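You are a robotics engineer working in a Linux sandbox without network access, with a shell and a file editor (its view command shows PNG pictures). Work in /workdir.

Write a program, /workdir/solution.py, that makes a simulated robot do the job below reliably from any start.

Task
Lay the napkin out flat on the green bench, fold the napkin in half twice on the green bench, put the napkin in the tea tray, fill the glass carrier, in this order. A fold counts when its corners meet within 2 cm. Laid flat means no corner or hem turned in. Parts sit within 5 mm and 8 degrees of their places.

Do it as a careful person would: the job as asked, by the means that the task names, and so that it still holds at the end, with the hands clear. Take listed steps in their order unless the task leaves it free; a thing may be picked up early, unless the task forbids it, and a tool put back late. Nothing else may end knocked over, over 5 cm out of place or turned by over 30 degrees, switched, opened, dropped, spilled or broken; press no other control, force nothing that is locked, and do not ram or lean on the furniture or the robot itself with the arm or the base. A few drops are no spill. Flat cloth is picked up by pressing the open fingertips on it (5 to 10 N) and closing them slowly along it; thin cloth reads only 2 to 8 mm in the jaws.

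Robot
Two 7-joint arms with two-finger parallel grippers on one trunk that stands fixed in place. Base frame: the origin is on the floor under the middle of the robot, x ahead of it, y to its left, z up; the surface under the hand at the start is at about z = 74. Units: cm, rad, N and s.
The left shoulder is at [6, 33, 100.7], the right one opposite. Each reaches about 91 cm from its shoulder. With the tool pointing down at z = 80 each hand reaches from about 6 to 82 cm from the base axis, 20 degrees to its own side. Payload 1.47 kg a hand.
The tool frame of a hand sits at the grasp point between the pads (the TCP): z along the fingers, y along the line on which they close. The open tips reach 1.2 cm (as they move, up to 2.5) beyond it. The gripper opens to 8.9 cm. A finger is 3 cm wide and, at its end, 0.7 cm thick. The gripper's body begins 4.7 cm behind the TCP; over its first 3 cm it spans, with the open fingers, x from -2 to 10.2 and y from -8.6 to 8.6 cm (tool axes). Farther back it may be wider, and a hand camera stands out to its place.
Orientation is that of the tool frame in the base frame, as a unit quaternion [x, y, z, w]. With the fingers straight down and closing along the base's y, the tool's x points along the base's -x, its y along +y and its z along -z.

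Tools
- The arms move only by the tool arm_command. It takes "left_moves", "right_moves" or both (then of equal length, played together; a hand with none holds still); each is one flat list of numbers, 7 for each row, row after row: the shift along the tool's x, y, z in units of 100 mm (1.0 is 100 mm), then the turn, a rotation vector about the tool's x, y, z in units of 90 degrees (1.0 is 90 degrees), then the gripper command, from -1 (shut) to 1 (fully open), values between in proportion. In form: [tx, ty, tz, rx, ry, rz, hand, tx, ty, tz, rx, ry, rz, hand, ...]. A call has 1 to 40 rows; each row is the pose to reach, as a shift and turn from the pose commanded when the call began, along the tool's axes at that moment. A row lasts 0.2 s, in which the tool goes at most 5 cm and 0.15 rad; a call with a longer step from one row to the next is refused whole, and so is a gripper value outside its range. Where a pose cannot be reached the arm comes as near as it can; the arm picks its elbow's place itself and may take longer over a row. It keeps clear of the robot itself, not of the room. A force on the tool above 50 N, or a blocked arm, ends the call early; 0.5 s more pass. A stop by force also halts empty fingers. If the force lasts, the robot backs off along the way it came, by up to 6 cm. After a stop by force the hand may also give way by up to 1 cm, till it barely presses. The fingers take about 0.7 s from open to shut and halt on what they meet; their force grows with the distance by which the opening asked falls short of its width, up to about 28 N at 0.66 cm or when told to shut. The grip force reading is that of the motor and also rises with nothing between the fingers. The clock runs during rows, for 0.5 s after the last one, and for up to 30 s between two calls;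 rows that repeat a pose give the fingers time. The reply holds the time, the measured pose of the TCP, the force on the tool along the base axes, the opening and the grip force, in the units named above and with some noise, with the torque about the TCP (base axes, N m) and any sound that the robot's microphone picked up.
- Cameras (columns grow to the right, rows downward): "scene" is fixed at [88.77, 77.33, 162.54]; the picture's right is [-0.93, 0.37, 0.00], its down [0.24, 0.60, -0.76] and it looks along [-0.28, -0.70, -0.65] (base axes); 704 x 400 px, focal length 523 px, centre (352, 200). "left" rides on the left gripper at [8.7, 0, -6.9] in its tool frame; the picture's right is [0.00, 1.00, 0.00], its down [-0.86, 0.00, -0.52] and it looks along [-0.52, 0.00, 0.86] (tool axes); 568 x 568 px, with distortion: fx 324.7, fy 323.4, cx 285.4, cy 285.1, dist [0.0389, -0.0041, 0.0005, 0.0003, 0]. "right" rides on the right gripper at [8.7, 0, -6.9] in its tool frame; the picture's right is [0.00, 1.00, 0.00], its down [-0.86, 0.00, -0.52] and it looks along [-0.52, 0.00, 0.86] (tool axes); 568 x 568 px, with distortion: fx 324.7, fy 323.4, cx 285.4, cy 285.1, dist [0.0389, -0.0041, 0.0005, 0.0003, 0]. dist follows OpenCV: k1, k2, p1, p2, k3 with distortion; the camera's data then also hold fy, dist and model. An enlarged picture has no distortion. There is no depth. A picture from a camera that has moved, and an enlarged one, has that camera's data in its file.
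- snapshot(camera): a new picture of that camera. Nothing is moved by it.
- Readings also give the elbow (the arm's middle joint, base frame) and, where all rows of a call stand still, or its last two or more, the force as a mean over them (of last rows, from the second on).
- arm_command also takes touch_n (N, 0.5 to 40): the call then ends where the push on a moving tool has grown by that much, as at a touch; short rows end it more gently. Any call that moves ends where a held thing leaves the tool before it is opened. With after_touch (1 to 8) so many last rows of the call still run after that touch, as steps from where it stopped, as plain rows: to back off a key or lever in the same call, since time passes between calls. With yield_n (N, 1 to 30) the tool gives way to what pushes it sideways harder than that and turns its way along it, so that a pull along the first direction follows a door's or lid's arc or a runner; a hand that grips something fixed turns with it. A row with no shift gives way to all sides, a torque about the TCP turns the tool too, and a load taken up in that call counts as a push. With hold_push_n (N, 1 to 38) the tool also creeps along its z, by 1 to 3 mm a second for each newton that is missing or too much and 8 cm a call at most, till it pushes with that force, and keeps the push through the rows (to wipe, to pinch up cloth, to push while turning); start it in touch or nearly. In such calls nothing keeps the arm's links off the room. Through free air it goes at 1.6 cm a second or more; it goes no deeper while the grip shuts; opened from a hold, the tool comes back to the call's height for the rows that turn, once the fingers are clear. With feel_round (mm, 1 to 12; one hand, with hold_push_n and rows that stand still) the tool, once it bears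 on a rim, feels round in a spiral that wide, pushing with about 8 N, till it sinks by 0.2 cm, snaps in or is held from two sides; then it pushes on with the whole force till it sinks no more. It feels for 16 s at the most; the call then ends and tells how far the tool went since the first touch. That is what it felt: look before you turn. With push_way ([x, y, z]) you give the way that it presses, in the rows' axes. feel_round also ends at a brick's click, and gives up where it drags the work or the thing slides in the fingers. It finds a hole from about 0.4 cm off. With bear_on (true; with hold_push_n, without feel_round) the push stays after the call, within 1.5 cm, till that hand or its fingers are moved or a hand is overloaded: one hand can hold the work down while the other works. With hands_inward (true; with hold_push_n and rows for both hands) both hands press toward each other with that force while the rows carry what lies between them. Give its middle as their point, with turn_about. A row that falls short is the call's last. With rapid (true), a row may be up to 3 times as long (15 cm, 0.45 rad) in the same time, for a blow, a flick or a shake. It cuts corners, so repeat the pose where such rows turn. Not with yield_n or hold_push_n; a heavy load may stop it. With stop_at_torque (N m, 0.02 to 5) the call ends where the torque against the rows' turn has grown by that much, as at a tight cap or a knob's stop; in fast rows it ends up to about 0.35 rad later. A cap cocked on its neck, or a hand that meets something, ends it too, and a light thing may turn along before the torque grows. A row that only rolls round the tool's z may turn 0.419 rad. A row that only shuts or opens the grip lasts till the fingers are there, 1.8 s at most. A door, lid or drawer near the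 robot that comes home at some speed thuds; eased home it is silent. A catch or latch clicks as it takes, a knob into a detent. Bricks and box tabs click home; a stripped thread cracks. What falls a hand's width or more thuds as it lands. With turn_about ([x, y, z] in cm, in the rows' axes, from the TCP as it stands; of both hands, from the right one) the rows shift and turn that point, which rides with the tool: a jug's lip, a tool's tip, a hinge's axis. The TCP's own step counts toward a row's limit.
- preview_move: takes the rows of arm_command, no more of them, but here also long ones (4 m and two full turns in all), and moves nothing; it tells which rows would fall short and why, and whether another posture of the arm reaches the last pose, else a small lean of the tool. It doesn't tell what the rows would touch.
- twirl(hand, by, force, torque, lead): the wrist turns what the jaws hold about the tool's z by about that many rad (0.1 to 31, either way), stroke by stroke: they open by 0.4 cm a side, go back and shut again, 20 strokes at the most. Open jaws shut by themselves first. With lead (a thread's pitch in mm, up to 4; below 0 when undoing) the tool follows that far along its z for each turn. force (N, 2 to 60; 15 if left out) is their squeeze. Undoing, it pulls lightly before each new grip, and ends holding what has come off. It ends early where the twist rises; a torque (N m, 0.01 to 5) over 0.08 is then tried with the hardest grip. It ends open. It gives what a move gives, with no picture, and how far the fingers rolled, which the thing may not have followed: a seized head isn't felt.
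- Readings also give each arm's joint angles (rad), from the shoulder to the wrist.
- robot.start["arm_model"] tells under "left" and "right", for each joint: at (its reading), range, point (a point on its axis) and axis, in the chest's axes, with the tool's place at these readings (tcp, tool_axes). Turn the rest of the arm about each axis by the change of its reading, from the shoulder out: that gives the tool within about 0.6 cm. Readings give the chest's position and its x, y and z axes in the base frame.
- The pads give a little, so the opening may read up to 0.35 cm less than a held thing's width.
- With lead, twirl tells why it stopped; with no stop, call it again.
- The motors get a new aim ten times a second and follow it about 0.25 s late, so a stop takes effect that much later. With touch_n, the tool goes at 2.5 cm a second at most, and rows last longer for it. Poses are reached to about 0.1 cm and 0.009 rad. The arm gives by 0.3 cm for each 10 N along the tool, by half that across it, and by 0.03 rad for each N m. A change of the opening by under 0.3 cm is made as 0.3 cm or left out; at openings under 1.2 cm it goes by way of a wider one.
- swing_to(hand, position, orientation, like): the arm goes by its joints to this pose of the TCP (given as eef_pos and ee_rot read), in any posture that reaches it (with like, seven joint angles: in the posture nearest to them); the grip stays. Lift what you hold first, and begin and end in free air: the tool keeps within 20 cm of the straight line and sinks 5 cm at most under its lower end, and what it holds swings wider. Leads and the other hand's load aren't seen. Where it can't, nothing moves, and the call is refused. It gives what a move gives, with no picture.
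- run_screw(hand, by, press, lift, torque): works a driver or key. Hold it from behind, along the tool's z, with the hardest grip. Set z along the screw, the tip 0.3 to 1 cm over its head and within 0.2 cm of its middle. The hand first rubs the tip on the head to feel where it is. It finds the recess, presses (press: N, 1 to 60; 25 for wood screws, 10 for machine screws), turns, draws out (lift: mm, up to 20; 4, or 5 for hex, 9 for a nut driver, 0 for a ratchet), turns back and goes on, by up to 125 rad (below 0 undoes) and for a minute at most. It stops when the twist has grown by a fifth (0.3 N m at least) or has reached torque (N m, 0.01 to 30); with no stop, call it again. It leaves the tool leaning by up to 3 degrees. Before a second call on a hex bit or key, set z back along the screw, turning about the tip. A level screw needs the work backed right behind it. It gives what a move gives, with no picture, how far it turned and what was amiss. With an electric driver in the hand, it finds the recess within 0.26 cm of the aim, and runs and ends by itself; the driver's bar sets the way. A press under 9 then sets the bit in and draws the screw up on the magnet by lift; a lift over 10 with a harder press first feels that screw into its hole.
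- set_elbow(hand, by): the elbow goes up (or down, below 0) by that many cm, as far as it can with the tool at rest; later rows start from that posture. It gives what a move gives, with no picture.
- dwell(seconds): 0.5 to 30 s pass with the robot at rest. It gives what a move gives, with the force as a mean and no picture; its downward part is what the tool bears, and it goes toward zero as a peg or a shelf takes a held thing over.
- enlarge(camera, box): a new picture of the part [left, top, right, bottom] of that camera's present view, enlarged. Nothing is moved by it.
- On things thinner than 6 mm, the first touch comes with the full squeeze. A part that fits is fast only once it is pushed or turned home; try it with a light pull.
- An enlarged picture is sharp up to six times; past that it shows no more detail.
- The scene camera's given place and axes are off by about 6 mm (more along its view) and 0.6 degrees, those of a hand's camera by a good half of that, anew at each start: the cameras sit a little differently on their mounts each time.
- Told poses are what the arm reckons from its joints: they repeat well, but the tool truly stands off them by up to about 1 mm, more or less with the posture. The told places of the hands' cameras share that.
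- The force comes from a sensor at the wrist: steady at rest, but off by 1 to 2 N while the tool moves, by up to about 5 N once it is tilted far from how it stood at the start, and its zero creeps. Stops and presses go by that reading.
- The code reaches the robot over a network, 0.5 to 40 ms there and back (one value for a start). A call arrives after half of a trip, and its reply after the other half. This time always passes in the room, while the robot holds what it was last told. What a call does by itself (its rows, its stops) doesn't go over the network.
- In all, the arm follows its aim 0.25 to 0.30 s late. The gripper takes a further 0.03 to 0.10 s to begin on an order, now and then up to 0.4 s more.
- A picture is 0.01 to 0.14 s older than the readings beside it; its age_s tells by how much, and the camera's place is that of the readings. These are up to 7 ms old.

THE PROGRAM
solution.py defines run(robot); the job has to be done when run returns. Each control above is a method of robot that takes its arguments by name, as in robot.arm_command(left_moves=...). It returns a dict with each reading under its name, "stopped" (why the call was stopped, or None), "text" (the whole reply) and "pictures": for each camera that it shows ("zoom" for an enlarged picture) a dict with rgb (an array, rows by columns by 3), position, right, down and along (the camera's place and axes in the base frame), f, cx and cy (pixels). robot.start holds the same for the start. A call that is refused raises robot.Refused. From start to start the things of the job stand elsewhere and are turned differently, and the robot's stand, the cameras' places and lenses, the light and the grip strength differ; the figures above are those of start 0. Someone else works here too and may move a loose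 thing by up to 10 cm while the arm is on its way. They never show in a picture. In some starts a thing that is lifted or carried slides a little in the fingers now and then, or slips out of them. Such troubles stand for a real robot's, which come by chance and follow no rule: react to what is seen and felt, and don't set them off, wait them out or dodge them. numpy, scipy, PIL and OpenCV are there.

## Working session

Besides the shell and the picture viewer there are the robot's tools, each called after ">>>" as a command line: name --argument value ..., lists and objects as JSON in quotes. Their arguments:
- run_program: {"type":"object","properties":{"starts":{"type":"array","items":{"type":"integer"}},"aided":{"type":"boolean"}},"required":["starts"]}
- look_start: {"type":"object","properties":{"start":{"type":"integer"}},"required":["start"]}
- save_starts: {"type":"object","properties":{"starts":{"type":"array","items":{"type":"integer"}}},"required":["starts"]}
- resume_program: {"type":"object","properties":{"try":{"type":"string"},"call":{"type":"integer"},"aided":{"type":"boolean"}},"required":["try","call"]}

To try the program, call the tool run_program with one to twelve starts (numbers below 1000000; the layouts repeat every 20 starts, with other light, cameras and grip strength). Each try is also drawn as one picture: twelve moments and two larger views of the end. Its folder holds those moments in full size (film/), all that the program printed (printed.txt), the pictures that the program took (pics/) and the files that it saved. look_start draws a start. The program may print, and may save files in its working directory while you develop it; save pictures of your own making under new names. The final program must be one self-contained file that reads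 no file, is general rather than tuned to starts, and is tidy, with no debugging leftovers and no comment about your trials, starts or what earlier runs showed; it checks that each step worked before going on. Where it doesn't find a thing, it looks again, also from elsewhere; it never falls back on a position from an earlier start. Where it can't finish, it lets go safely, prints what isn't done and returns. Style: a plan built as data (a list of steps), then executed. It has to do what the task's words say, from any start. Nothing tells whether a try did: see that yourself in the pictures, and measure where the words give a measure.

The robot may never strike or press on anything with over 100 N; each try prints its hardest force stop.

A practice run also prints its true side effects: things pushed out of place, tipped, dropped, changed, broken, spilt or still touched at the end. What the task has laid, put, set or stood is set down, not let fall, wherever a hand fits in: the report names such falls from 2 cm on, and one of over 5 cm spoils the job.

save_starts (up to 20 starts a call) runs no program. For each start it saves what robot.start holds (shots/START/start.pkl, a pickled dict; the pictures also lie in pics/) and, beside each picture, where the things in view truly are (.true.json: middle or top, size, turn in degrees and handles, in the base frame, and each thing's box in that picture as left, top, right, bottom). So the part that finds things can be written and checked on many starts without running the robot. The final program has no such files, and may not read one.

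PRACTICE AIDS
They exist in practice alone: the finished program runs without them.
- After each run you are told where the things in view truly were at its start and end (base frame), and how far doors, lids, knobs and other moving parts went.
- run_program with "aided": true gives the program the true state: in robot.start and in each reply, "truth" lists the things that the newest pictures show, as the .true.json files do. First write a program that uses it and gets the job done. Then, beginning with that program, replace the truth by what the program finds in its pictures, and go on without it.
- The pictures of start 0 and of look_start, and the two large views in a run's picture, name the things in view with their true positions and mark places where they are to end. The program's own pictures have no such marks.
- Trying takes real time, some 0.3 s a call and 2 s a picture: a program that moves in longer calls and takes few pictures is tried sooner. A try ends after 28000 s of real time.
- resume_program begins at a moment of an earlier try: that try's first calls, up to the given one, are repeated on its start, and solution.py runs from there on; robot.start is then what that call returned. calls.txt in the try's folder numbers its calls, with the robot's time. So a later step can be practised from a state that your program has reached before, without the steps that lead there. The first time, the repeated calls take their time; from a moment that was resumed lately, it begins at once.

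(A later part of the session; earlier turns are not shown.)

```bash
cd /workdir && cat parts/p8_napkin.py && cat dev/x1.py
```

```text
# ---------------------------------------------------------------- laying the napkin out
BACK = 3.0          # a hand lands this far short, so that the cloth ahead of its fingers is not turned under


def slope(length, run):
    """Places (distance left to go, height) that lay down cloth of this length: gently at first."""
    gentle = float(np.clip(run - length, 4.0, 12.0))
    return [(run, length + 1.5), (run - gentle, length - 2.0), (0.0, 4.2)]


class Spreader:
    """Lifts the napkin by the best corners in sight and drags it down onto the bench, till it lies flat."""

    def __init__(self, arms, bench):
        self.arms, self.bench, self.fingers = arms, bench, Fingers(arms, bench)
        self.held = {}              # the holds that hands still have
        self.failed = []            # where a pinch came to nothing
        self.centre, self.turn = None, 0.0

    def lay_flat(self):
        for _ in range(EXP["tries"]):
            self.centre, self.turn = self.bench.free_spot()
            free = "left" if "right" in self.held else "right"
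            cloth = self.bench.see_napkin(free, whole=not self.held)
            if not self.held and cloth.is_flat():
                return
            if DBG["t"] > EXP["until"]: break  # DBG
            choice = self.choose(cloth)
            if choice is not None and all(choice[0].get(hand) is hold for hand, hold in self.held.items()):
                self.take_and_lay(*choice)
            elif self.held:
                self.let_go(self.held)
            else:
                raise Failure("no part of the napkin is in reach")
        raise Failure("the napkin did not come to lie flat")

    def let_go(self, hands, pull=(0.0, 0.0)):
        self.fingers.iron({hand: self.held.pop(hand) for hand in list(hands)}, pull)

    def note_holds(self):
        self.held = {hand: hold.carried_to(self.arms.pose(hand))
                     for hand, hold in self.fingers.still_held(self.held).items()}

    def take_and_lay(self, holds, way):
        new = {hand: hold for hand, hold in holds.items() if hand not in self.held}
        reached = self.fingers.approach(new)
        aimed = {hand: self.fingers.aim(hand, hold) if reached else None for hand, hold in new.items()}
        if None not in aimed.values():
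            self.held.update(self.fingers.pinch(aimed))
        self.note_holds()
        self.failed += [hold.pose.xy for hand, hold in new.items() if hand not in self.held
                        and (aimed[hand] is None or None not in aimed.values())]
        if len(self.held) == len(holds):
            self.failed = []
            if len(holds) == 1 or not self.lay_by_two(way) and self.held:
                self.lay_by_one()
            self.bench.napkin = self.centre

    def pairs(self, cloth):
        """Pairs of tips to lift the napkin by, each with a price; a tip and None for one hand."""
        own = [hold.tip for hold in self.held.values()]
        tips = own + [tip for tip in cloth.tips() if all(norm(tip.xy - other.xy) > 9 for other in own)]
        if cloth.area > 0.72 * NAPKIN ** 2:
            corners = [next((tip for tip in own if norm(tip.xy - corner.xy) < 7), corner)
                       for corner in cloth.corners()]
            for a, b in zip(corners, np.roll(corners, 1)):
                alike = a.is_corner and b.is_corner and (a.striped + b.striped) % 2 == 0
                yield a.doubt + b.doubt + 3 * alike + max(0.0, 32 - norm(a.xy - b.xy)) / 2, a, b
        for a, b in itertools.product([tip for tip in tips if tip.is_corner or tip in own], tips + cloth.edges()):
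            apart = norm(a.xy - b.xy)
            if a.is_corner and b.is_corner and (a.striped + b.striped) % 2 and 23 < apart < NAPKIN + 2.5:
                yield 2 + a.doubt + b.doubt + max(0.0, 32 - apart) / 3, a, b
            elif 25 < apart < 40:
                yield 14 + a.doubt + b.doubt / 2 + abs(apart - 32) / 2 + b.opening / 30, a, b
        for tip in [] if own else tips + cloth.edges():
            yield 30 + (tip.doubt if tip.is_corner else 20 - norm(tip.xy - cloth.centre) / 3), tip, None

    def choose(self, cloth):
        """The cheapest holds that the arms can take and lay down, and the heading of that drag."""
        best, least = None, np.inf
        for price, a, b in sorted(self.pairs(cloth), key=lambda pair: pair[0]):
            for left, right in ((a, b), (b, a)):
                tips = {hand: tip for hand, tip in zip(HANDS, (left, right)) if tip is not None}
                kept = {hand: hold for hand, hold in self.held.items() if tips[hand] is hold.tip}
                cost, way = price + 5 * (right is None) + 5 * (len(kept) < len(self.held)), None
                if len(tips) == 2:
                    across = 90 + wrap(heading(left.xy - right.xy) - 90)
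                    cost += abs(across - 90) / 60 if -15 < across < 150 else np.inf
                    way = self.turn + 180 * ((cloth.centre - left.xy) @ unit(across - 90) > 0)
                if cost >= least:
                    continue
                options = [[kept[hand]] if hand in kept else self.fingers.options(hand, tip)
                           for hand, tip in tips.items()]
                priced = [(cost + self.price(holds := dict(zip(tips, choice))), holds)
                          for choice in itertools.product(*options)]
                for total, holds in sorted(priced, key=lambda entry: entry[0]):
                    if total < least and (way is None or self.path(holds, way) is not None):
                        best, least = (holds, way), total
        if best: trace("holds", least, best[1], {h: (k.tip.xy, round(k.tip.match, 2), k.tip.striped, k.pose.numbers[3:6].round(), round(k.way)) for h, k in best[0].items()})  # DBG
        return best

    def price(self, holds):
        """What speaks against these holds; jaws that close across the hem keep the napkin wide."""
        cost = sum(hold.cost + sum(3 for place in self.failed if norm(hold.pose.xy - place) < 2)
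                   for hold in holds.values())
        if len(holds) == 2:
            across = heading(holds["left"].tip.xy - holds["right"].tip.xy)
            cost += sum(abs(wrap(hold.way - across - 90, 180)) / 30 for hold in holds.values())
        return cost

    @staticmethod
    def by_hem(holds):
        a, b = (hold.tip for hold in holds.values())
        return (a.missing is not None and b.missing is not None
                or a.is_corner and b.is_corner and (a.striped + b.striped) % 2 == 1)

    def path(self, holds, way, span=None):
        """The poses that lift the napkin by two holds, and those that lay it down; None if there is no way."""
        shut = {hand: hold.with_jaws(hold.pose, 0.0) for hand, hold in holds.items()}
        left, right = (shut[hand].tip[:2] for hand in HANDS)
        if norm(left - right) < 19.5:
            return None
        across, line = 90 + wrap(heading(holds["left"].tip.xy - holds["right"].tip.xy) - 90), self.turn + 90
        span = span or float(np.clip(norm(left - right) - 1.0, 20.0, 28.0))
        yaws, offsets, outside = {}, {}, []
        for hand, toward in zip(HANDS, (across + 180, across)):     # a corner's hem turns into the line
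            tip = holds[hand].tip
            turn = line - across + tip.is_corner * min((wrap(toward - hem) for hem in tip.hems), key=abs)
            yaws[hand] = shut[hand].yaw + turn
            outside.append(turned(tip.xy - shut[hand].tip[:2], turn))
        ahead = np.clip(np.array(outside) @ unit(way), 1.5, 6.0) if self.by_hem(holds) else np.full(2, 7.0)
        aside = -np.mean(outside, 0) @ unit(line) if self.by_hem(holds) else 0.0
        length = NAPKIN - max(3.0, ahead.mean()) if self.by_hem(holds) else 31.0
        for hand, side, gap in zip(HANDS, (1, -1), ahead):
            offsets[hand] = side * span / 2 * unit(line) + (ahead.mean() - gap) * unit(way)

        def poses(middle, height, turn=0.0, yaws=yaws):
            return {hand: tips_pose(hand, middle + turned(offset, turn), height, yaws[hand])
                    for hand, offset in offsets.items()}

        for shift in sorted(np.arange(-3, 5, 0.5), key=abs):
            end = self.centre + (NAPKIN / 2 - ahead.mean()) * unit(way) + (aside - shift) * unit(line)
            landing = {hand: self.landing(hand, holds[hand], end + offsets[hand], yaws[hand], way) for hand in holds}
            if None not in landing.values():
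                break
        else:
            return None
        run = next((run for run in range(int(length) + 14, 26, -1) if (end - run * unit(way))[0] > 24 and all(
            within_reach(*entry) for entry in poses(end - run * unit(way), length + 1.5).items())), None)
        if run is None:
            return None
        rise = [{hand: leant_to_reach(hand, pose.over(12)) for hand, pose in shut.items()}]
        for share in (0.33, 0.66, 1):
            rise.append(poses(between((left + right) / 2, self.centre + aside * unit(line), share),
                              min(length + 6, between(18, 1.6 * length, share)), (1 - share) * (across - line),
                              {hand: between(shut[hand].yaw, yaws[hand], share) for hand in holds}))
        down = [poses(end - rest * unit(way), height) for rest, height in slope(length, run)]
        down.insert(2, poses(end - (run - 8) / 2 * unit(way), length / 2))
        down[-1] = {hand: pose.over(4.2) for hand, pose in landing.items()}
        landed = {hand: pose.over(0.6).but(xy=pose.xy - BACK * unit(way)) for hand, pose in landing.items()}
        opened = {hand: hold.pose for hand, hold in holds.items()}
        if min(gap_between(stop) for stop in [opened, shut, *rise, down[0], landed]) < 2.5:
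            return None
        return rise, down, landed

    def landing(self, hand, hold, xy, yaw, way):
        """The pose, if any, in which a shut hand can press its pleat on the bench, open and draw it to xy."""
        opened = hold.with_jaws(Pose(*xy, 0, yaw, grip=0.0), hold.pose.grip + EXP["more"])
        room = self.fingers.pressing(hand, opened.xy, yaw, opened.grip)
        if room is None or clearance(room.pose.but(xy=room.pose.xy - BACK * unit(way)), self.bench.posts()) < 0.25:
            return None
        return hold.with_jaws(room.pose, 0.0)

    def shake(self, way):
        """Shake the hanging napkin out."""
        now = {hand: self.arms.pose(hand) for hand in self.held}
        trace_truth("   before shake")  # DBG
        self.arms.move(*({**{hand: pose.but(xy=pose.xy + side * 7 * unit(way)) for hand, pose in now.items()},
                          "step": 14.5} for side in (1, -1) * 4), {**now, "rows": 1}, {**now, "rows": 5}, fast=True)
        trace_truth("   shaken")  # DBG

    def lay_by_two(self, way):
        """Let the napkin hang from both hands, draw it taut and drag it down. False if that went wrong."""
        arms, holds = self.arms, self.held
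        path = self.path(holds, way)
        done = path is not None and not arms.move(*path[0]) and all(map(arms.holds, HANDS))
        if done:
            arms.move({hand: arms.pose(hand).but(xy=arms.pose(hand).xy + 9 * side * unit(self.turn + 90))
                       for hand, side in zip(HANDS, (1, -1))}, step=1.0, touch_n=2.5)
            taut = (arms.pose("left").tip - arms.pose("right").tip)[:2] @ unit(self.turn + 90)
            trace("   taut", taut, [arms.force(h) for h in HANDS], [arms.width(h) for h in HANDS])  # DBG
            trace_truth("   hung")  # DBG
            rise, down, landed = self.path(holds, way, float(np.clip(taut - EXP["slack"], 20.0, 31.0))) or path
            if EXP["mode"] == "shake":
                arms.move(rise[-1])
                self.shake(way)
            if EXP["mode"] == "fling":
                arms.move(rise[-1], *({**stop, "step": 11.0} for stop in down[:1] + down[2:]),
                          {**down[-1], "rows": 2}, {**landed, "step": 1.2}, fast=True)
            else:
                arms.move(rise[-1], *({**stop, "step": 4.0} for stop in down), down[-1], {**landed, "step": 1.2})
            done = arms.arrived(landed, 1.0) and all(map(arms.holds, HANDS))
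            trace_truth("   laid %s" % [arms.pose(h).tip[:2].round(1) for h in holds])  # DBG
        self.note_holds()
        if done:
            kept = [] if self.by_hem(holds) else [hand for hand in HANDS if holds[hand].tip.is_corner][-1:]
            self.let_go([hand for hand in HANDS if hand not in kept], (0 if kept else BACK + 0.5) * unit(way))
        elif len(self.held) == 2:
            self.fingers.give_up()
            self.held = {}
        return done

    def lay_by_one(self):
        """Let the napkin hang from one hand and drag it down slantwise, for the other hand to take."""
        (hand, hold), = self.held.items()
        arms, side = self.arms, 1 if hand == "left" else -1
        other, length = HANDS[hand == "left"], 43.5
        way = self.turn + 180 - side * (28 if hand == "right" else 5)
        end = self.centre + 12.5 * unit(self.turn + 180) + side * 11 * unit(self.turn + 90)
        yaw = np.clip(hold.pose.yaw + wrap(way - hold.tip.outward), 60, 300)
        run = next((run for run in range(54, 30, -1)
                    if within_reach(hand, tips_pose(hand, end - run * unit(way), length + 1.5, yaw))), 30)
        arms.travel({other: self.bench.park(other)})
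        start = arms.pose(hand)
        stopped = arms.move({hand: leant_to_reach(hand, start.but(z=start.z + 12))},
                            {hand: tips_pose(hand, self.centre, length + 4, yaw)})
        if EXP["mode"] == "shake":
            self.shake(way)
        down = [{hand: tips_pose(hand, end - rest * unit(way), height, yaw)} for rest, height in slope(length, run)]
        down.insert(2, {hand: tips_pose(hand, end - (run - 10) / 2 * unit(way), length / 2, yaw)})
        if EXP["mode"] == "fling":
            stopped = stopped or arms.move(*({**stop, "step": 11.0} for stop in down[:1] + down[2:]), fast=True)
        else:
            stopped = stopped or arms.move(*down, step=4.0)
        trace_truth("   kite")  # DBG
        self.note_holds()
        if stopped:
            self.fingers.give_up()
            self.held = {}


import os
EXP=dict(rows=4,more=0.6,iron=4,slack=0.7,mode='slow',tries=14,until=140)
def run(robot):
    v=int(os.getcwd().split('start')[-1]); robot=Spy(robot)
    EXP.update([dict(),dict(mode='shake',slack=1.0),dict(mode='fling',slack=1.0)][v%3])
    trace(EXP)
    arms=Arms(robot); bench=Bench(arms); nap=Spreader(arms,bench)
    try:
        bench.survey()
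        nap.lay_flat(); trace('FLAT')
    except Failure as e: trace('FAIL',e)
```

```bash
cd /workdir && python3 dev/build.py dev dev/x1.py && cat parts/p1_geometry.py parts/p2_view.py parts/p3_cloth.py
```

```text
1296 lines
"""Lay a napkin flat, fold it twice, put it in the tea tray and fill the glass carrier.

Lengths are in cm and angles in degrees, all in the robot's base frame.
"""
import itertools
import math
from dataclasses import dataclass, replace
from functools import cached_property

import cv2
import numpy as np
from scipy import ndimage, optimize
from scipy.spatial import cKDTree
from scipy.spatial.transform import Rotation

# ---------------------------------------------------------------- sizes
BENCH = 74.0                        # height of the bench top
NAPKIN = 33.5                       # side of the napkin
CHECK, STRIPE = 3.35, 0.92          # period of its checks, width of a stripe
TRAY_HALF, TRAY_BASE, TRAY_ROUND = 12.4, 12.0, 1.8      # half widths, corner radius
TRAY_RIM, TRAY_FLOOR = BENCH + 2.2, BENCH + 0.4
GLASS_RADIUS, GLASS_RIM = 2.7, BENCH + 8.0
RING_RADIUS, RING_OFFSET, RING_HEIGHT = 2.76, 5.2, BENCH + 4.55
WIRE, FLOOR_RADIUS, HANDLE_TOP = 0.16, 3.0, BENCH + 13.3

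SHOULDER = {"left": np.array([6.0, 33.0, 100.7]), "right": np.array([6.0, -33.0, 100.7])}
HANDS = tuple(SHOULDER)
CLEAR = BENCH + 20.0                # a hand travels over everything at this height
OPEN = 8.9                          # widest opening of the jaws
CAMERA = np.array([8.7, 0.0, -6.9])  # place of a hand's camera in its tool frame


class Failure(Exception):
    """A step could not be done."""


# ---------------------------------------------------------------- geometry
def unit(angle):
    """Unit vector(s) in the plane of the bench."""
    return np.stack([np.cos(np.radians(angle)), np.sin(np.radians(angle))], -1)


def heading(vector):
    return np.degrees(np.arctan2(vector[..., 1], vector[..., 0]))


def norm(vector):
    return np.linalg.norm(vector, axis=-1)


def wrap(angle, period=360.0):
    return (angle + period / 2) % period - period / 2


def turned(vector, angle):
    return norm(vector) * unit(heading(vector) + angle)


def between(start, goal, share):
    return start + share * (goal - start)


def at_height(xy, z):
    xy = np.asarray(xy, float)
    return np.concatenate([xy, np.broadcast_to(z, xy.shape[:-1])[..., None]], -1)


def crossing(point_a, way_a, point_b, way_b):
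    """Where two lines in the plane meet."""
    return point_a + way_a * np.linalg.solve(np.array([way_a, -way_b]).T, point_b - point_a)[0]


def square(centre, turn, half):
    """Corners of a square: near left, near right, far right, far left at turn 0."""
    return centre + half * math.sqrt(2) * unit(turn + np.array([135.0, 225.0, 315.0, 45.0]))


def square_distance(xy, centre, turn, half):
    """Signed distance of points from a square's outline, below 0 inside."""
    local = np.abs((xy - centre) @ unit(turn + np.array([0.0, 90.0])).T) - half
    return norm(np.maximum(local, 0)) + np.minimum(local.max(-1), 0)


# ---------------------------------------------------------------- pictures
class View:
    """A picture and its camera; mount is the camera's error (shift in cm, turn in degrees)."""

    def __init__(self, picture, mount=np.zeros(6)):
        self.picture = picture
        told = np.array([picture["right"], picture["down"], picture["along"]], float)
        self.place = np.array(picture["position"], float) + mount[:3] @ told
        self.axes = Rotation.from_rotvec(mount[3:], degrees=True).as_matrix() @ told

    def pixels(self, points):
        """Where points of the room show in the picture (column, row)."""
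        picture = self.picture
        local = (points - self.place) @ self.axes.T
        depth = np.maximum(local[..., 2], 0.1)
        x, y = local[..., 0] / depth, local[..., 1] / depth
        if picture.get("dist") is not None:
            k1, k2, p1, p2, k3 = picture["dist"]
            r2 = np.minimum(x * x + y * y, 3.0)
            gain = 1 + r2 * (k1 + r2 * (k2 + r2 * k3))
            x, y = (x * gain + 2 * p1 * x * y + p2 * (r2 + 2 * x * x),
                    y * gain + p1 * (r2 + 2 * y * y) + 2 * p2 * x * y)
        return np.stack([x * picture["f"] + picture["cx"],
                         y * picture.get("fy", picture["f"]) + picture["cy"]], -1)


class Map:
    """A view redrawn as seen from straight above, true to scale at one height."""

    def __init__(self, view, centre, half, z=BENCH, cell=0.1):
        self.view, self.z, self.cell = view, z, cell
        self.origin = np.asarray(centre, float) - half
        steps = np.arange(0, 2 * half, cell)
        self.grid = self.origin + np.stack(np.meshgrid(steps, steps), -1)
        pixels = view.pixels(at_height(self.grid, z)).astype(np.float32)
        rgb = view.picture["rgb"].astype(np.float32)
        self.seen = ((pixels > 1) & (pixels < np.array(rgb.shape[1::-1]) - 2)).all(-1)
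        rgb = cv2.remap(cv2.GaussianBlur(rgb, (0, 0), 0.6), pixels[..., 0], pixels[..., 1],
                        cv2.INTER_LINEAR, borderMode=cv2.BORDER_REPLICATE)
        self.rgb = rgb  # DBG
        logs = np.log(rgb + 4)
        red, blue = logs[..., 0] - logs[..., 1], logs[..., 2] - logs[..., 1]
        green = self.seen & (0.65 * red + 0.35 * blue < -0.04) & (blue < 0.12) & (rgb[..., 1] > 50)
        if green.mean() < 0.01:
            green = np.ones_like(green)
        # Colours are taken relative to the bench, which cancels the light and the colour cast.
        self.red, self.blue = red - np.median(red[green]), blue - np.median(blue[green])
        self.pale = 0.65 * self.red + 0.35 * self.blue      # the same in sun and in shade
        self.light = logs[..., 1] - np.median(logs[..., 1][green])

    def sample(self, image, xy):
        index = np.moveaxis((np.asarray(xy) - self.origin) / self.cell, -1, 0)[::-1]
        return ndimage.map_coordinates(image, index, np.float32, order=1, mode="nearest")

    def lifted(self, xy, z):
        """Where points at height z show in this map, and by what factor they are enlarged."""
        eye = self.view.place
        scale = (eye[2] - self.z) / (eye[2] - z)
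        return eye[:2] + (xy - eye[:2]) * scale, scale

    def blur(self, image, size):
        return cv2.GaussianBlur(image.astype(np.float32), (0, 0), size / self.cell)

    def distance(self, mask):
        """Distance of every cell from the mask."""
        return cv2.distanceTransform((~mask).astype(np.uint8), cv2.DIST_L2, 5) * self.cell

    def outline(self, mask):
        """The outer edge of a mask, anticlockwise, with a point every millimetre."""
        contours, _ = cv2.findContours(mask.astype(np.uint8), cv2.RETR_EXTERNAL,
                                       cv2.CHAIN_APPROX_NONE)
        contour = max(contours, key=cv2.contourArea)
        if cv2.contourArea(contour, oriented=True) < 0:
            contour = contour[::-1]
        points = ndimage.gaussian_filter1d(contour[:, 0] * self.cell, 1.2, axis=0, mode="wrap")
        points = np.vstack([points, points[:1]]) + self.origin
        length = np.r_[0, np.cumsum(norm(np.diff(points, axis=0)))]
        even = np.arange(0, length[-1], 0.1)
        return np.stack([np.interp(even, length, column) for column in points.T], -1)


def largest_patch(mask, weight):
    """The connected part of the mask that holds the most weight, with its holes filled."""
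    labels, count = ndimage.label(mask)
    if count == 0:
        return mask
    sums = ndimage.sum(weight, labels, np.arange(1, count + 1))
    return ndimage.binary_fill_holes(labels == 1 + np.argmax(sums))


# ---------------------------------------------------------------- the napkin in a picture
@dataclass(eq=False)
class Tip:
    """A place on the napkin's outline where a hand could pinch it."""
    xy: np.ndarray
    hems: tuple             # headings of the outline from there, the anticlockwise one first
    cramped: tuple = (0, 0)  # for each hem, how far the outline strays from it where a pinch would be
    match: float = 0.0      # how well the checks there fit a corner of the napkin
    striped: int = 0        # how many of that corner's two hems carry a stripe
    missing: float = None   # at a spread napkin's corner, how far the cloth stays short of it

    @property
    def is_corner(self):
        return self.match > 0.78

    @property
    def doubt(self):
        """0 for a clean corner of the napkin, more for one that is rumpled or turned in."""
        return min(4.0, 15 * max(0.0, 0.93 - self.match)) + 2 * max(0.0, (self.missing or 0.0) - 0.5)

    @property
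    def opening(self):
        return (self.hems[1] - self.hems[0]) % 360

    @property
    def outward(self):
        return self.hems[0] + self.opening / 2 + 180

    def pinch_place(self, side):
        return self.xy + ALONG * unit(self.hems[side]) + INSIDE * unit(self.hems[side] + 90 - 180 * side)


class Cloth:
    """The napkin as one map shows it: its mask, outline and tips."""

    def __init__(self, chart):
        self.chart = chart
        warm = (chart.blur(chart.pale, 0.08) > 0.065) & (chart.blur(chart.red - chart.blue, 0.08) > 0.04)
        red = chart.blur(chart.red, 0.15)
        dots = (red > 0.34) & (red - chart.blur(red, 1.0) > 0.08) & (chart.light > -1.2) & chart.seen
        mask = warm & (chart.light > -1.1) & chart.seen
        mask = ndimage.binary_opening(mask & (chart.distance(dots) < 4.0), iterations=2)
        self.mask = largest_patch(mask, dots)
        self.area = self.mask.sum() * chart.cell ** 2
        self.found = self.area > 25 and dots[self.mask].mean() > 0.02
        if self.found:
            self.centre = chart.grid[self.mask].mean(0)
            self.outline = chart.outline(self.mask)
            fingers = (chart.light < -0.9) & (chart.blur(chart.blue - chart.red, 0.2) < 0.25)
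            hidden = np.pad(~chart.seen[1:-1, 1:-1], 1, constant_values=True)
            hidden |= ndimage.binary_opening(fingers & ~self.mask, iterations=round(0.6 / chart.cell))
            self.whole = chart.distance(hidden)[self.mask].min() > 0.4

    def tips(self):
        """The pointed places of the outline."""
        line = self.outline
        ahead, behind = np.roll(line, -16, 0) - line, np.roll(line, 16, 0) - line
        angle = (heading(behind) - heading(ahead)) % 360
        sharpest = angle == ndimage.minimum_filter1d(angle, 21, mode="wrap")
        return [self.tip(index) for index in np.flatnonzero(sharpest & (angle < 140))]

    def edges(self):
        """Places all along the outline."""
        return [self.plain_tip(index) for index in range(0, len(self.outline), 30)]

    def corners(self):
        """Where the hems of a spread-out napkin meet or would meet, anticlockwise from near left."""
        line, tips, corners = self.outline, self.tips(), []
        box = cv2.boxPoints(cv2.minAreaRect(line.astype(np.float32)))
        for way in sorted(heading(box - box.mean(0)), key=lambda way: (way - 90) % 360):
            index = (line @ unit(way)).argmax()
            arms = [line[(index + side * np.arange(45, 125)) % len(line)] for side in (1, -1)]
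            ways = np.array([arm[40:].mean(0) - arm[:40].mean(0) for arm in arms])
            point = crossing(arms[0].mean(0), ways[0], arms[1].mean(0), ways[1])
            tip = min(tips, key=lambda tip: norm(tip.xy - point) - 2 * tip.match, default=None)
            missing = max(0.0, (point - line[index]) @ unit(way))
            if tip is None or (not tip.is_corner and missing > 1.0) or norm(tip.xy - point) > 3:
                tip = self.plain_tip(norm(line - point).argmin())
            hems = tip.hems if tip.match > 0.9 else tuple(heading(ways))
            corners.append(replace(tip, hems=hems, missing=missing))
        return corners

    def is_flat(self):
        """Whether the napkin lies spread out, with no corner or hem turned in."""
        if self.area < 0.85 * NAPKIN ** 2:
            return False
        tips = self.corners()
        corners = np.array([tip.xy for tip in tips])
        sides = norm(corners - np.roll(corners, 1, 0))
        trace("   four corners", sides, "area", self.area / NAPKIN ** 2, [(t.match, t.missing) for t in tips])  # DBG
        return (sides.min() > NAPKIN - 1.8 and self.area > 0.95 * NAPKIN ** 2
                and all(tip.missing < 0.9 for tip in tips))

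    def plain_tip(self, index):
        """The tip at an outline point, with the ways that the outline takes from there."""
        line = self.outline
        arms = [line[(index + way * np.arange(4, 64)) % len(line)] - line[index] for way in (1, -1)]
        hems = [heading(arm[20:40].mean(0) - arm[:15].mean(0)) for arm in arms]
        return Tip(line[index], tuple(hems), tuple(np.abs(arm @ unit(hem + 90)).mean()
                                                    for arm, hem in zip(arms, hems)))

    def tip(self, index):
        """Fit the checks beside an outline point to each kind of corner that the napkin has."""
        line = self.outline
        arms = [line[(index + way * np.arange(4, 24)) % len(line)] for way in (1, -1)]
        ways = np.array([arm[10:].mean(0) - arm[:10].mean(0) for arm in arms])
        ways /= norm(ways)[:, None]
        tip = self.plain_tip(index)
        if not 45 < (heading(ways[1]) - heading(ways[0])) % 360 < 130:
            return tip
        point = crossing(arms[0].mean(0), ways[0], arms[1].mean(0), ways[1])
        if norm(point - tip.xy) < 0.6:
            tip.xy = point
        steps = np.arange(0.2, 3.9, 0.2)
        u, v = (axis.ravel() for axis in np.meshgrid(steps, steps))
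        u, v = u[u + v < 6.0], v[u + v < 6.0]
        sides = [np.array([scale * unit(heading(way) + turn) for scale in (0.78, 0.9, 1.0, 1.08)
                           for turn in (-8, 0, 8)]) for way in ways]
        points = (tip.xy + u[:, None] * sides[0][:, None, None]
                  + v[:, None] * sides[1][None, :, None]).reshape(-1, len(u), 2)
        tone = np.interp(self.chart.sample(self.chart.red, points), (0.15, 0.31, 0.6), (0, 1, 2))
        tone -= tone.mean(1, keepdims=True)
        for first, second in itertools.product((0, 1), repeat=2):
            pattern = stripe_share(u, first) + stripe_share(v, second)
            pattern -= pattern.mean()
            match = (tone @ pattern / (norm(tone) * norm(pattern) + 1e-9)).max()
            if match > tip.match:
                tip.match, tip.striped = match, first + second
        return tip


def stripe_share(distance, hem_is_striped):
    """1 on a stripe and 0 between stripes, at a distance from a hem."""
    middle = STRIPE / 2 if hem_is_striped else CHECK - STRIPE / 2
    return np.clip((STRIPE / 2 - np.abs(wrap(distance - middle, CHECK))) / 0.3 + 0.5, 0, 1)
```

```bash
cd /workdir && cat parts/p4_things.py parts/p5_arms.py
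```

```text
# ---------------------------------------------------------------- tray, glasses and carrier in a picture
def edge_points(chart, mask, beside):
    """Points on the edge of a mask, only where it borders on the mask `beside`."""
    edge = mask & ~ndimage.binary_erosion(mask) | ~mask & ndimage.binary_dilation(mask)
    return chart.grid[edge & (chart.distance(beside) < 0.35) & (chart.distance(~chart.seen) > 0.5)]


def bare_bench(chart):
    return ((chart.blur(chart.pale, 0.1) < 0.05) & (chart.blur(chart.blue, 0.1) < 0.12)
            & (chart.light > -0.9) & chart.seen)


def fit_outline(distance, points, guesses):
    """The pose (x, y, turn) that puts most points on an outline, and their share."""
    guess = min(guesses, key=lambda pose: np.minimum(np.abs(distance(pose, points[::5])), 1).sum())
    for slack in (0.4, 0.08):
        guess = optimize.least_squares(distance, guess, args=(points,), loss="cauchy",
                                       f_scale=slack, x_scale=(1, 1, 8), max_nfev=30).x
    return guess, np.mean(np.abs(distance(guess, points)) < 0.2)


def find_tray(view, near, half=40.0):
    """The tray's pose (x, y, turn), or None."""
    def blue_patch(chart):
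        mask = (chart.blur(chart.blue - chart.red, 0.1) > 0.36) & chart.seen
        mask = ndimage.binary_opening(mask, iterations=2)
        return largest_patch(mask, mask)

    def distance(pose, points):
        foot, scale = chart.lifted(pose[:2], BENCH)
        rim = square_distance(points, pose[:2], pose[2], TRAY_HALF - TRAY_ROUND)
        base = square_distance(points, foot, pose[2], (TRAY_BASE - TRAY_ROUND) * scale)
        return np.minimum(rim, base) - TRAY_ROUND

    chart = Map(view, near, half, TRAY_RIM, cell=0.25)
    mask = blue_patch(chart)
    if mask.sum() * chart.cell ** 2 < 150:
        return None
    chart = Map(view, chart.grid[mask].mean(0), 24, TRAY_RIM)
    mask = blue_patch(chart)
    points = edge_points(chart, mask, bare_bench(chart))
    if len(points) < 900:
        return None
    centre, _, turn = cv2.minAreaRect(chart.grid[mask].astype(np.float32))
    pose, share = fit_outline(distance, points, [np.array([*centre, turn])])
    pose[2] = wrap(pose[2], 90)
    find_tray.last = (chart, points, share)  # DBG
    return pose if share > 0.6 else None


def find_glasses(view, near, half=25.0):
    """The places of the glasses that stand on the bench, the clearest first."""
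    chart = Map(view, near, half, GLASS_RIM)
    pale = chart.blur(chart.pale, 0.1)
    solid = ((chart.blur(pale, 0.15) > 0.082) | (chart.blur(chart.blue, 0.15) > 0.15)
             | (chart.light < -0.9) | ~chart.seen)
    clear = chart.distance(solid) > 0.35
    radius = norm(np.stack(np.mgrid[-34:35, -34:35], -1)) * chart.cell - GLASS_RADIUS
    inside, outside = ((np.abs(radius - side) < 0.2).astype(np.float32) for side in (-0.25, 0.25))
    response = cv2.filter2D(np.clip(pale, -0.03, 0.05), -1,
                            inside / inside.sum() - outside / outside.sum())
    peaks = (response == ndimage.maximum_filter(response, 21)) & (response > 0.005)
    shifts = np.stack(np.mgrid[-6:7, -6:7], -1).reshape(-1, 2)
    found = []
    for centre in chart.grid[peaks & (chart.blur(solid, 1.3) < 0.4)]:
        ways = unit(np.arange(0, 360, 5))
        ways = ways[chart.sample(clear, centre + (GLASS_RADIUS + 0.3) * ways) > 0.5]
        if len(ways) < 36:
            continue
        for step in (0.07, 0.015):      # the mouth is paler than the bench round it
            centres = centre + step * shifts
            inner, outer = (chart.sample(pale, centres[:, None] + (GLASS_RADIUS + side) * ways)
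                            for side in (-0.15, 0.15))
            contrast = np.tanh((inner - outer) / 0.03).mean(1)
            centre = centres[contrast.argmax()]
        if contrast.max() > 0.38:
            found.append((contrast.max(), centre))
        find_glasses.scores.append((contrast.max(), centre))  # DBG
    glasses = []
    for _, centre in sorted(found, key=lambda entry: -entry[0]):
        if all(norm(centre - other) > 1.8 * GLASS_RADIUS for other in glasses):
            glasses.append(centre)
    return glasses
find_glasses.scores = []  # DBG


def ring_places(carrier):
    return carrier[:2] + RING_OFFSET * unit(carrier[2] + np.array([45.0, 135.0, 225.0, 315.0]))


def find_carrier(view, near, half=25.0):
    """The carrier's pose (x, y, turn), or None."""
    def steel_in(chart, least):
        tint = chart.blur(chart.red - chart.blue, 0.15)
        return ((chart.blur(chart.pale, 0.05) > least) & (np.abs(tint) < 0.15)
                & (chart.light > -1.0) & chart.seen)

    def distance(pose, points):
        places = ring_places(pose)
        rings, scale = chart.lifted(places, RING_HEIGHT)
        to_rings = np.abs(norm(points[:, None] - rings) - RING_RADIUS * scale) - WIRE * scale
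        to_floors = norm(points[:, None] - places) - FLOOR_RADIUS
        return np.minimum(to_rings, to_floors).min(1)

    chart = Map(view, near, half, cell=0.2)
    steel = steel_in(chart, 0.08) & (chart.blur(chart.red, 0.5) < 0.175)
    lump = chart.blur(steel, 3.5) - chart.blur(~bare_bench(chart) & chart.seen, 9.0)
    if lump.max() < 0.25:
        return None
    centre = chart.grid[np.unravel_index(lump.argmax(), lump.shape)]
    chart = Map(view, centre, 15, BENCH + 0.2, cell=0.08)
    points = edge_points(chart, steel_in(chart, 0.06), bare_bench(chart))
    points = points[norm(points - centre) < 11.5]
    if len(points) < 400:
        return None
    guesses = [np.array([*(centre + shift), turn]) for turn in range(0, 90, 10)
               for shift in itertools.product(np.arange(-3, 3.1, 0.75), repeat=2)]
    pose, share = fit_outline(distance, points, guesses)
    pose[2] = wrap(pose[2], 90)
    find_carrier.last = (chart, points, share, lump.max())  # DBG
    return pose if share > 0.6 else None


def landmarks(view, near):
    """Points of the tray, the carrier and the glasses that a view shows."""
    points = [at_height(glass, GLASS_RIM) for glass in find_glasses(view, near, 35)]
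    carrier, tray = find_carrier(view, near, 35), find_tray(view, near)
    if carrier is not None:
        points += list(at_height(ring_places(carrier), (BENCH + RING_HEIGHT) / 2))
    if tray is not None:
        points += list(at_height(square(tray[:2], tray[2], TRAY_HALF), TRAY_RIM))
    return np.reshape(points, (-1, 3))


def calibrate(sightings):
    """The errors of both hand cameras that make sightings (hand, view, landmarks) agree."""
    points = np.vstack([marks for _, _, marks in sightings])
    same = ((norm(points[:, None] - points) < 2.8) & (points[:, None, 2] == points[:, 2])).astype(float)
    same /= same.sum(1, keepdims=True)

    def disagreement(errors):
        mounts = dict(zip(HANDS, errors.reshape(2, 6)))
        places = []
        for hand, view, marks in sightings:
            true = View(view.picture, mounts[hand])
            rays = (marks - view.place) @ view.axes.T @ true.axes
            places.append(true.place + rays * (marks[:, 2:] - true.place[2]) / rays[:, 2:])
        places = np.vstack(places)[:, :2]
        return np.r_[(places - same @ places).ravel() / 0.06, errors / 0.4]

    errors = optimize.least_squares(disagreement, np.zeros(12), loss="soft_l1", f_scale=1.5).x
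    calibrate.rms = 0.06 * np.sqrt(np.mean(disagreement(errors)[:-12] ** 2))  # DBG
    return dict(zip(HANDS, errors.reshape(2, 6)))


# ---------------------------------------------------------------- poses of a hand
@dataclass(frozen=True)
class Pose:
    """A hand's pose. The jaws close across yaw; lean is the way the fingers point off the vertical."""
    x: float
    y: float
    z: float
    yaw: float = 90.0
    lean_x: float = 0.0
    lean_y: float = 0.0
    grip: float = OPEN

    @property
    def xy(self):
        return np.array([self.x, self.y])

    @property
    def place(self):
        return np.array([self.x, self.y, self.z])

    @property
    def lean(self):
        return np.array([self.lean_x, self.lean_y])

    @cached_property
    def axes(self):
        tilt = cv2.Rodrigues(np.radians([self.lean_y, -self.lean_x, 0.0]))[0]
        cos, sin = unit(self.yaw)
        return tilt @ np.array([[-cos, -sin, 0], [-sin, cos, 0], [0, 0, -1]])

    @property
    def tip(self):
        """The point between the fingertips."""
        return self.place + tip_length(self.grip) * self.axes[:, 2]

    @property
    def numbers(self):
        return np.array([self.x, self.y, self.z, self.yaw, self.lean_x, self.lean_y, self.grip])

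    def but(self, xy=None, lean=None, **changes):
        if xy is not None:
            changes.update(x=xy[0], y=xy[1])
        if lean is not None:
            changes.update(lean_x=lean[0], lean_y=lean[1])
        return replace(self, **changes)

    def over(self, height, surface=BENCH):
        """The same pose with the lowest point of the fingertips that high over a surface."""
        down = np.abs(self.axes[2])
        return self.but(z=surface + height + down @ [1.0, self.grip / 2 + 0.5, tip_length(self.grip)])

    def tip_at(self, xy):
        """The same pose with the point between the fingertips over xy."""
        return self.but(xy=xy - tip_length(self.grip) * self.axes[:2, 2])


def tip_length(grip):
    """How far the fingertips reach beyond the TCP."""
    return np.interp(grip, (0, 2, 4.5, 6, 7.5, OPEN), (2.55, 2.55, 2.4, 2.15, 1.75, 1.2))


def wrist_of(hand, pose):
    along = pose.axes[:, 2]
    flange = pose.place - 24.7 * along
    across = SHOULDER[hand] - flange
    across = across - (across @ along) * along
    return flange + 7.6 * across / norm(across)


def bearing(hand, xy):
    return heading(xy - SHOULDER[hand][:2])


def elbow_of(hand, wrist):
    """The place of the elbow when it stands straight up between shoulder and wrist."""
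    span = norm(wrist - SHOULDER[hand])
    way = (wrist - SHOULDER[hand]) / span
    up = np.array([0, 0, 1.0]) - way[2] * way
    along = np.clip((span ** 2 + 29.8 ** 2 - 35.1 ** 2) / (2 * span), -29.8, 29.8)
    return SHOULDER[hand] + along * way + math.sqrt(29.8 ** 2 - along ** 2) * up / norm(up)


def within_reach(hand, pose):
    """Whether the arm takes this pose, with the wrist bent and the last joint inside its range."""
    wrist = wrist_of(hand, pose)
    forearm = wrist - elbow_of(hand, wrist)
    return (14 < norm(wrist - SHOULDER[hand]) < 62.7 and forearm @ pose.axes[:, 2] < 0.9 * norm(forearm)
            and norm((wrist - SHOULDER[hand])[:2]) > 10 and norm(pose.xy - SHOULDER[hand][:2]) > 24
            and 22 < pose.yaw - bearing(hand, pose.xy) < 338)


def leant_to_reach(hand, pose):
    """The pose with as much outward lean added as the arm needs to reach it."""
    for extra in range(0, 60, 2):
        leant = pose.but(lean=pose.lean + extra * unit(bearing(hand, pose.xy)))
        if norm(wrist_of(hand, leant) - SHOULDER[hand]) < 61.5 or norm(leant.lean) > 52:
            break
    return leant


def tips_pose(hand, xy, height, yaw, grip=0.0, lean=(0, 0)):
    """The pose that has the fingertips this high over xy, leaning outward if the reach asks for it."""
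    for extra in range(0, 60, 2):
        pose = Pose(0, 0, 0, yaw, *(lean + extra * unit(bearing(hand, xy))), grip).over(height).tip_at(xy)
        if norm(wrist_of(hand, pose) - SHOULDER[hand]) < 61.5 or norm(pose.lean) > 52:
            break
    return pose


def hand_points(pose):
    """Points that fill the shape of the fingers, the gripper and its camera."""
    half, tip = pose.grip / 2, tip_length(pose.grip)
    flare = 5.0 + 0.8 * half
    boxes = [((-2.3, 2.3), (-flare, flare), (-8, -4.4)), ((-3.7, 3.7), (-5.2, 5.2), (-15, -8)),
             ((-5.6, -3.7), (-2.5, 2.5), (-12, -7.7)), ((7.4, 10.9), (-1.5, 1.5), (-10, -6.3)),
             ((3.7, 9), (0, 0), (-12, -12))]
    for side in (-1, 1):
        boxes += [((-1.5, 1.5), (side * half, side * (half + 0.7)), (tip - 0.8, tip)),
                  ((-1.5, 1.5), (side * half, side * (half + 1.4)), (-1.5, tip - 0.8)),
                  ((-1.8, 1.8), (side * half, side * (half + 3.0)), (-4.4, -2.5))]
    points = [np.stack(np.meshgrid(*[np.linspace(a, b, 1 + math.ceil(abs(b - a) / 1.6)) for a, b in box]), -1)
              for box in boxes]
    return pose.place + np.vstack([box.reshape(-1, 3) for box in points]) @ pose.axes.T


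def arm_points(hand, pose):
    """Points along the middle of the wrist and the forearm, with the elbow up."""
    wrist = wrist_of(hand, pose)
    stem = pose.place - np.arange(16, 29, 3)[:, None] * pose.axes[:, 2]
    return np.vstack([stem, np.linspace(wrist, elbow_of(hand, wrist), 12)])


def gap_between(poses):
    """The least distance between the two arms."""
    parts = [[(hand_points(pose), 0.3), (arm_points(hand, pose), 5.0)] for hand, pose in poses.items()]
    return min(cKDTree(a).query(b)[0].min() - ra - rb for (a, ra), (b, rb) in itertools.product(*parts))


def clearance(pose, posts):
    """The least distance of a hand from upright cylinders, given as rows (x, y, radius, top)."""
    points = hand_points(pose)[:, None]
    beside, above = norm(points[..., :2] - posts[:, :2]) - posts[:, 2], points[..., 2] - posts[:, 3]
    outside = np.hypot(np.maximum(beside, 0), np.maximum(above, 0))
    return (outside + np.minimum(np.maximum(beside, above), 0)).min(initial=99.0)


# ---------------------------------------------------------------- moving the arms
class Arms:
    """Moves both arms through poses and keeps their newest readings."""

    def __init__(self, robot):
        self.robot, self.reading = robot, robot.start
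        self.grip = {hand: self.width(hand) if robot.start[hand + "_gripper_force"] < 8 else 0.0
                     for hand in HANDS}
        self.mounts = {hand: np.zeros(6) for hand in HANDS}

    def width(self, hand):
        return self.reading[hand + "_gripper_width"]

    def holds(self, hand):
        """Whether a hand is shut on something."""
        return self.grip[hand] == 0 and self.width(hand) > 0.07

    def force(self, hand):
        return np.array(self.reading[hand + "_wrist_force"])

    def pose(self, hand):
        place = np.array(self.reading[hand + "_eef_pos"], float)
        axes = Rotation.from_quat(self.reading[hand + "_ee_rot"]).as_matrix()
        lean = axes[:2, 2] / np.sinc(np.arccos(np.clip(-axes[2, 2], -1, 1)) / np.pi) * 180 / np.pi
        yaw = -heading((Pose(0, 0, 0, 0, *lean).axes.T @ axes)[:2, 0])
        roll = np.degrees(self.reading[hand + "_joint angles"][6]) * (1 if hand == "left" else -1)
        rough = bearing(hand, place[:2]) + 180 + roll
        return Pose(*place, rough + wrap(yaw - rough), *lean, self.grip[hand])

    def look(self, hand):
        return View(self.robot.snapshot(camera=hand)["pictures"][hand], self.mounts[hand])

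    def move(self, *stops, step=4.5, fast=False, **options):
        """Go through stops, each a dict of poses by hand, with "step" for its own cm per row.

        Returns why the move was stopped, or None.
        """
        now = {hand: self.pose(hand).numbers for hand in HANDS if any(hand in stop for stop in stops)}
        rows = []
        for stop in stops:
            goal = {hand: stop[hand].numbers if hand in stop else now[hand] for hand in now}
            count = stop.get("rows", 1)
            for hand in now:
                change = goal[hand] - now[hand]
                count = max(count, math.ceil(norm(change[:3]) / stop.get("step", 9.0 if fast else step)),
                            math.ceil(norm(change[3:6]) / (20 if fast else 7.5)))
            rows += [{hand: Pose(*(now[hand] + (goal[hand] - now[hand]) * (k + 1) / count)) for hand in now}
                     for k in range(count)]
            now = goal
        while rows:
            count = 1
            while count < min(len(rows), 40) and all(
                    np.abs(pose.numbers - rows[0][hand].numbers)[3:6].sum() < 150
                    for hand, pose in rows[count].items()):
                count += 1
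            part, rows = rows[:count], rows[count:]
            moves = {hand + "_moves": [number for row in part for number in self.row(hand, row[hand])]
                     for hand in now}
            try:
                self.reading = self.robot.arm_command(**moves, **options, **({"rapid": True} if fast else {}))
            except self.robot.Refused as refusal:
                trace("refused", refusal)  # DBG
                return str(refusal)
            trace_move(self, part[-1])  # DBG
            self.grip.update({hand: pose.grip for hand, pose in part[-1].items()})
            if self.reading["stopped"]:
                return self.reading["stopped"]
            if "out of reach" in self.reading["text"]:
                return "out of reach"
        return None

    def row(self, hand, goal):
        """A pose as a row of arm_command."""
        now = self.pose(hand)
        turn = Rotation.from_matrix(now.axes.T @ goal.axes).as_rotvec()
        numbers = [*((goal.place - now.place) @ now.axes / 10), *(turn / (np.pi / 2)),
                   np.clip(2 * goal.grip / OPEN - 1, -1, 1)]
        return [float(number) for number in numbers]

    def arrived(self, poses, slack=0.5):
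        return all(norm(self.pose(hand).place - pose.place) < slack
                   and norm((self.pose(hand).numbers - pose.numbers)[3:6]) < 4 for hand, pose in poses.items())

    def untwist(self, hand):
        """Swing an arm whose joints have drifted back to the posture with the elbow straight up."""
        joints = self.reading[hand + "_joint angles"]
        if abs(joints[2]) < 0.7 and abs(joints[4]) < 1.4 and joints[5] > 0:
            return
        pose, side = self.pose(hand), 1 if hand == "left" else -1
        way = bearing(hand, pose.xy)
        pose = pose.but(z=max(pose.z, CLEAR + 4), yaw=np.clip(pose.yaw, way + 40, way + 320))
        pose = leant_to_reach(hand, pose)
        like = np.radians([-side * way, 0, 0, 120, 0, 70, side * (pose.yaw - way - 180)])
        try:
            self.reading = self.robot.swing_to(hand=hand, position=pose.place.tolist(), like=like.tolist(),
                                               orientation=Rotation.from_matrix(pose.axes).as_quat().tolist())
            trace_move(self, {hand: pose})  # DBG
        except self.robot.Refused as refusal:
            trace("refused swing", refusal)  # DBG
            return

    def travel(self, poses):
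        """Take empty hands to poses, over everything on the bench. Returns whether they got there."""
        for _ in range(2):
            low = {hand: self.pose(hand) for hand in poses if self.pose(hand).z < CLEAR - 0.5}
            if low:
                self.move({hand: leant_to_reach(hand, pose.but(z=CLEAR)) for hand, pose in low.items()},
                          fast=True)
            for hand in poses:
                self.untwist(hand)
            stops = [poses]
            if any(pose.z < CLEAR for pose in poses.values()):
                high = {hand: leant_to_reach(hand, pose.but(z=max(pose.z, CLEAR)))
                        for hand, pose in poses.items()}
                stops = [high, high, {**poses, "step": 5.0}]
            if self.move(*stops, fast=True) is None and self.arrived(poses):
                return True
        return False
```

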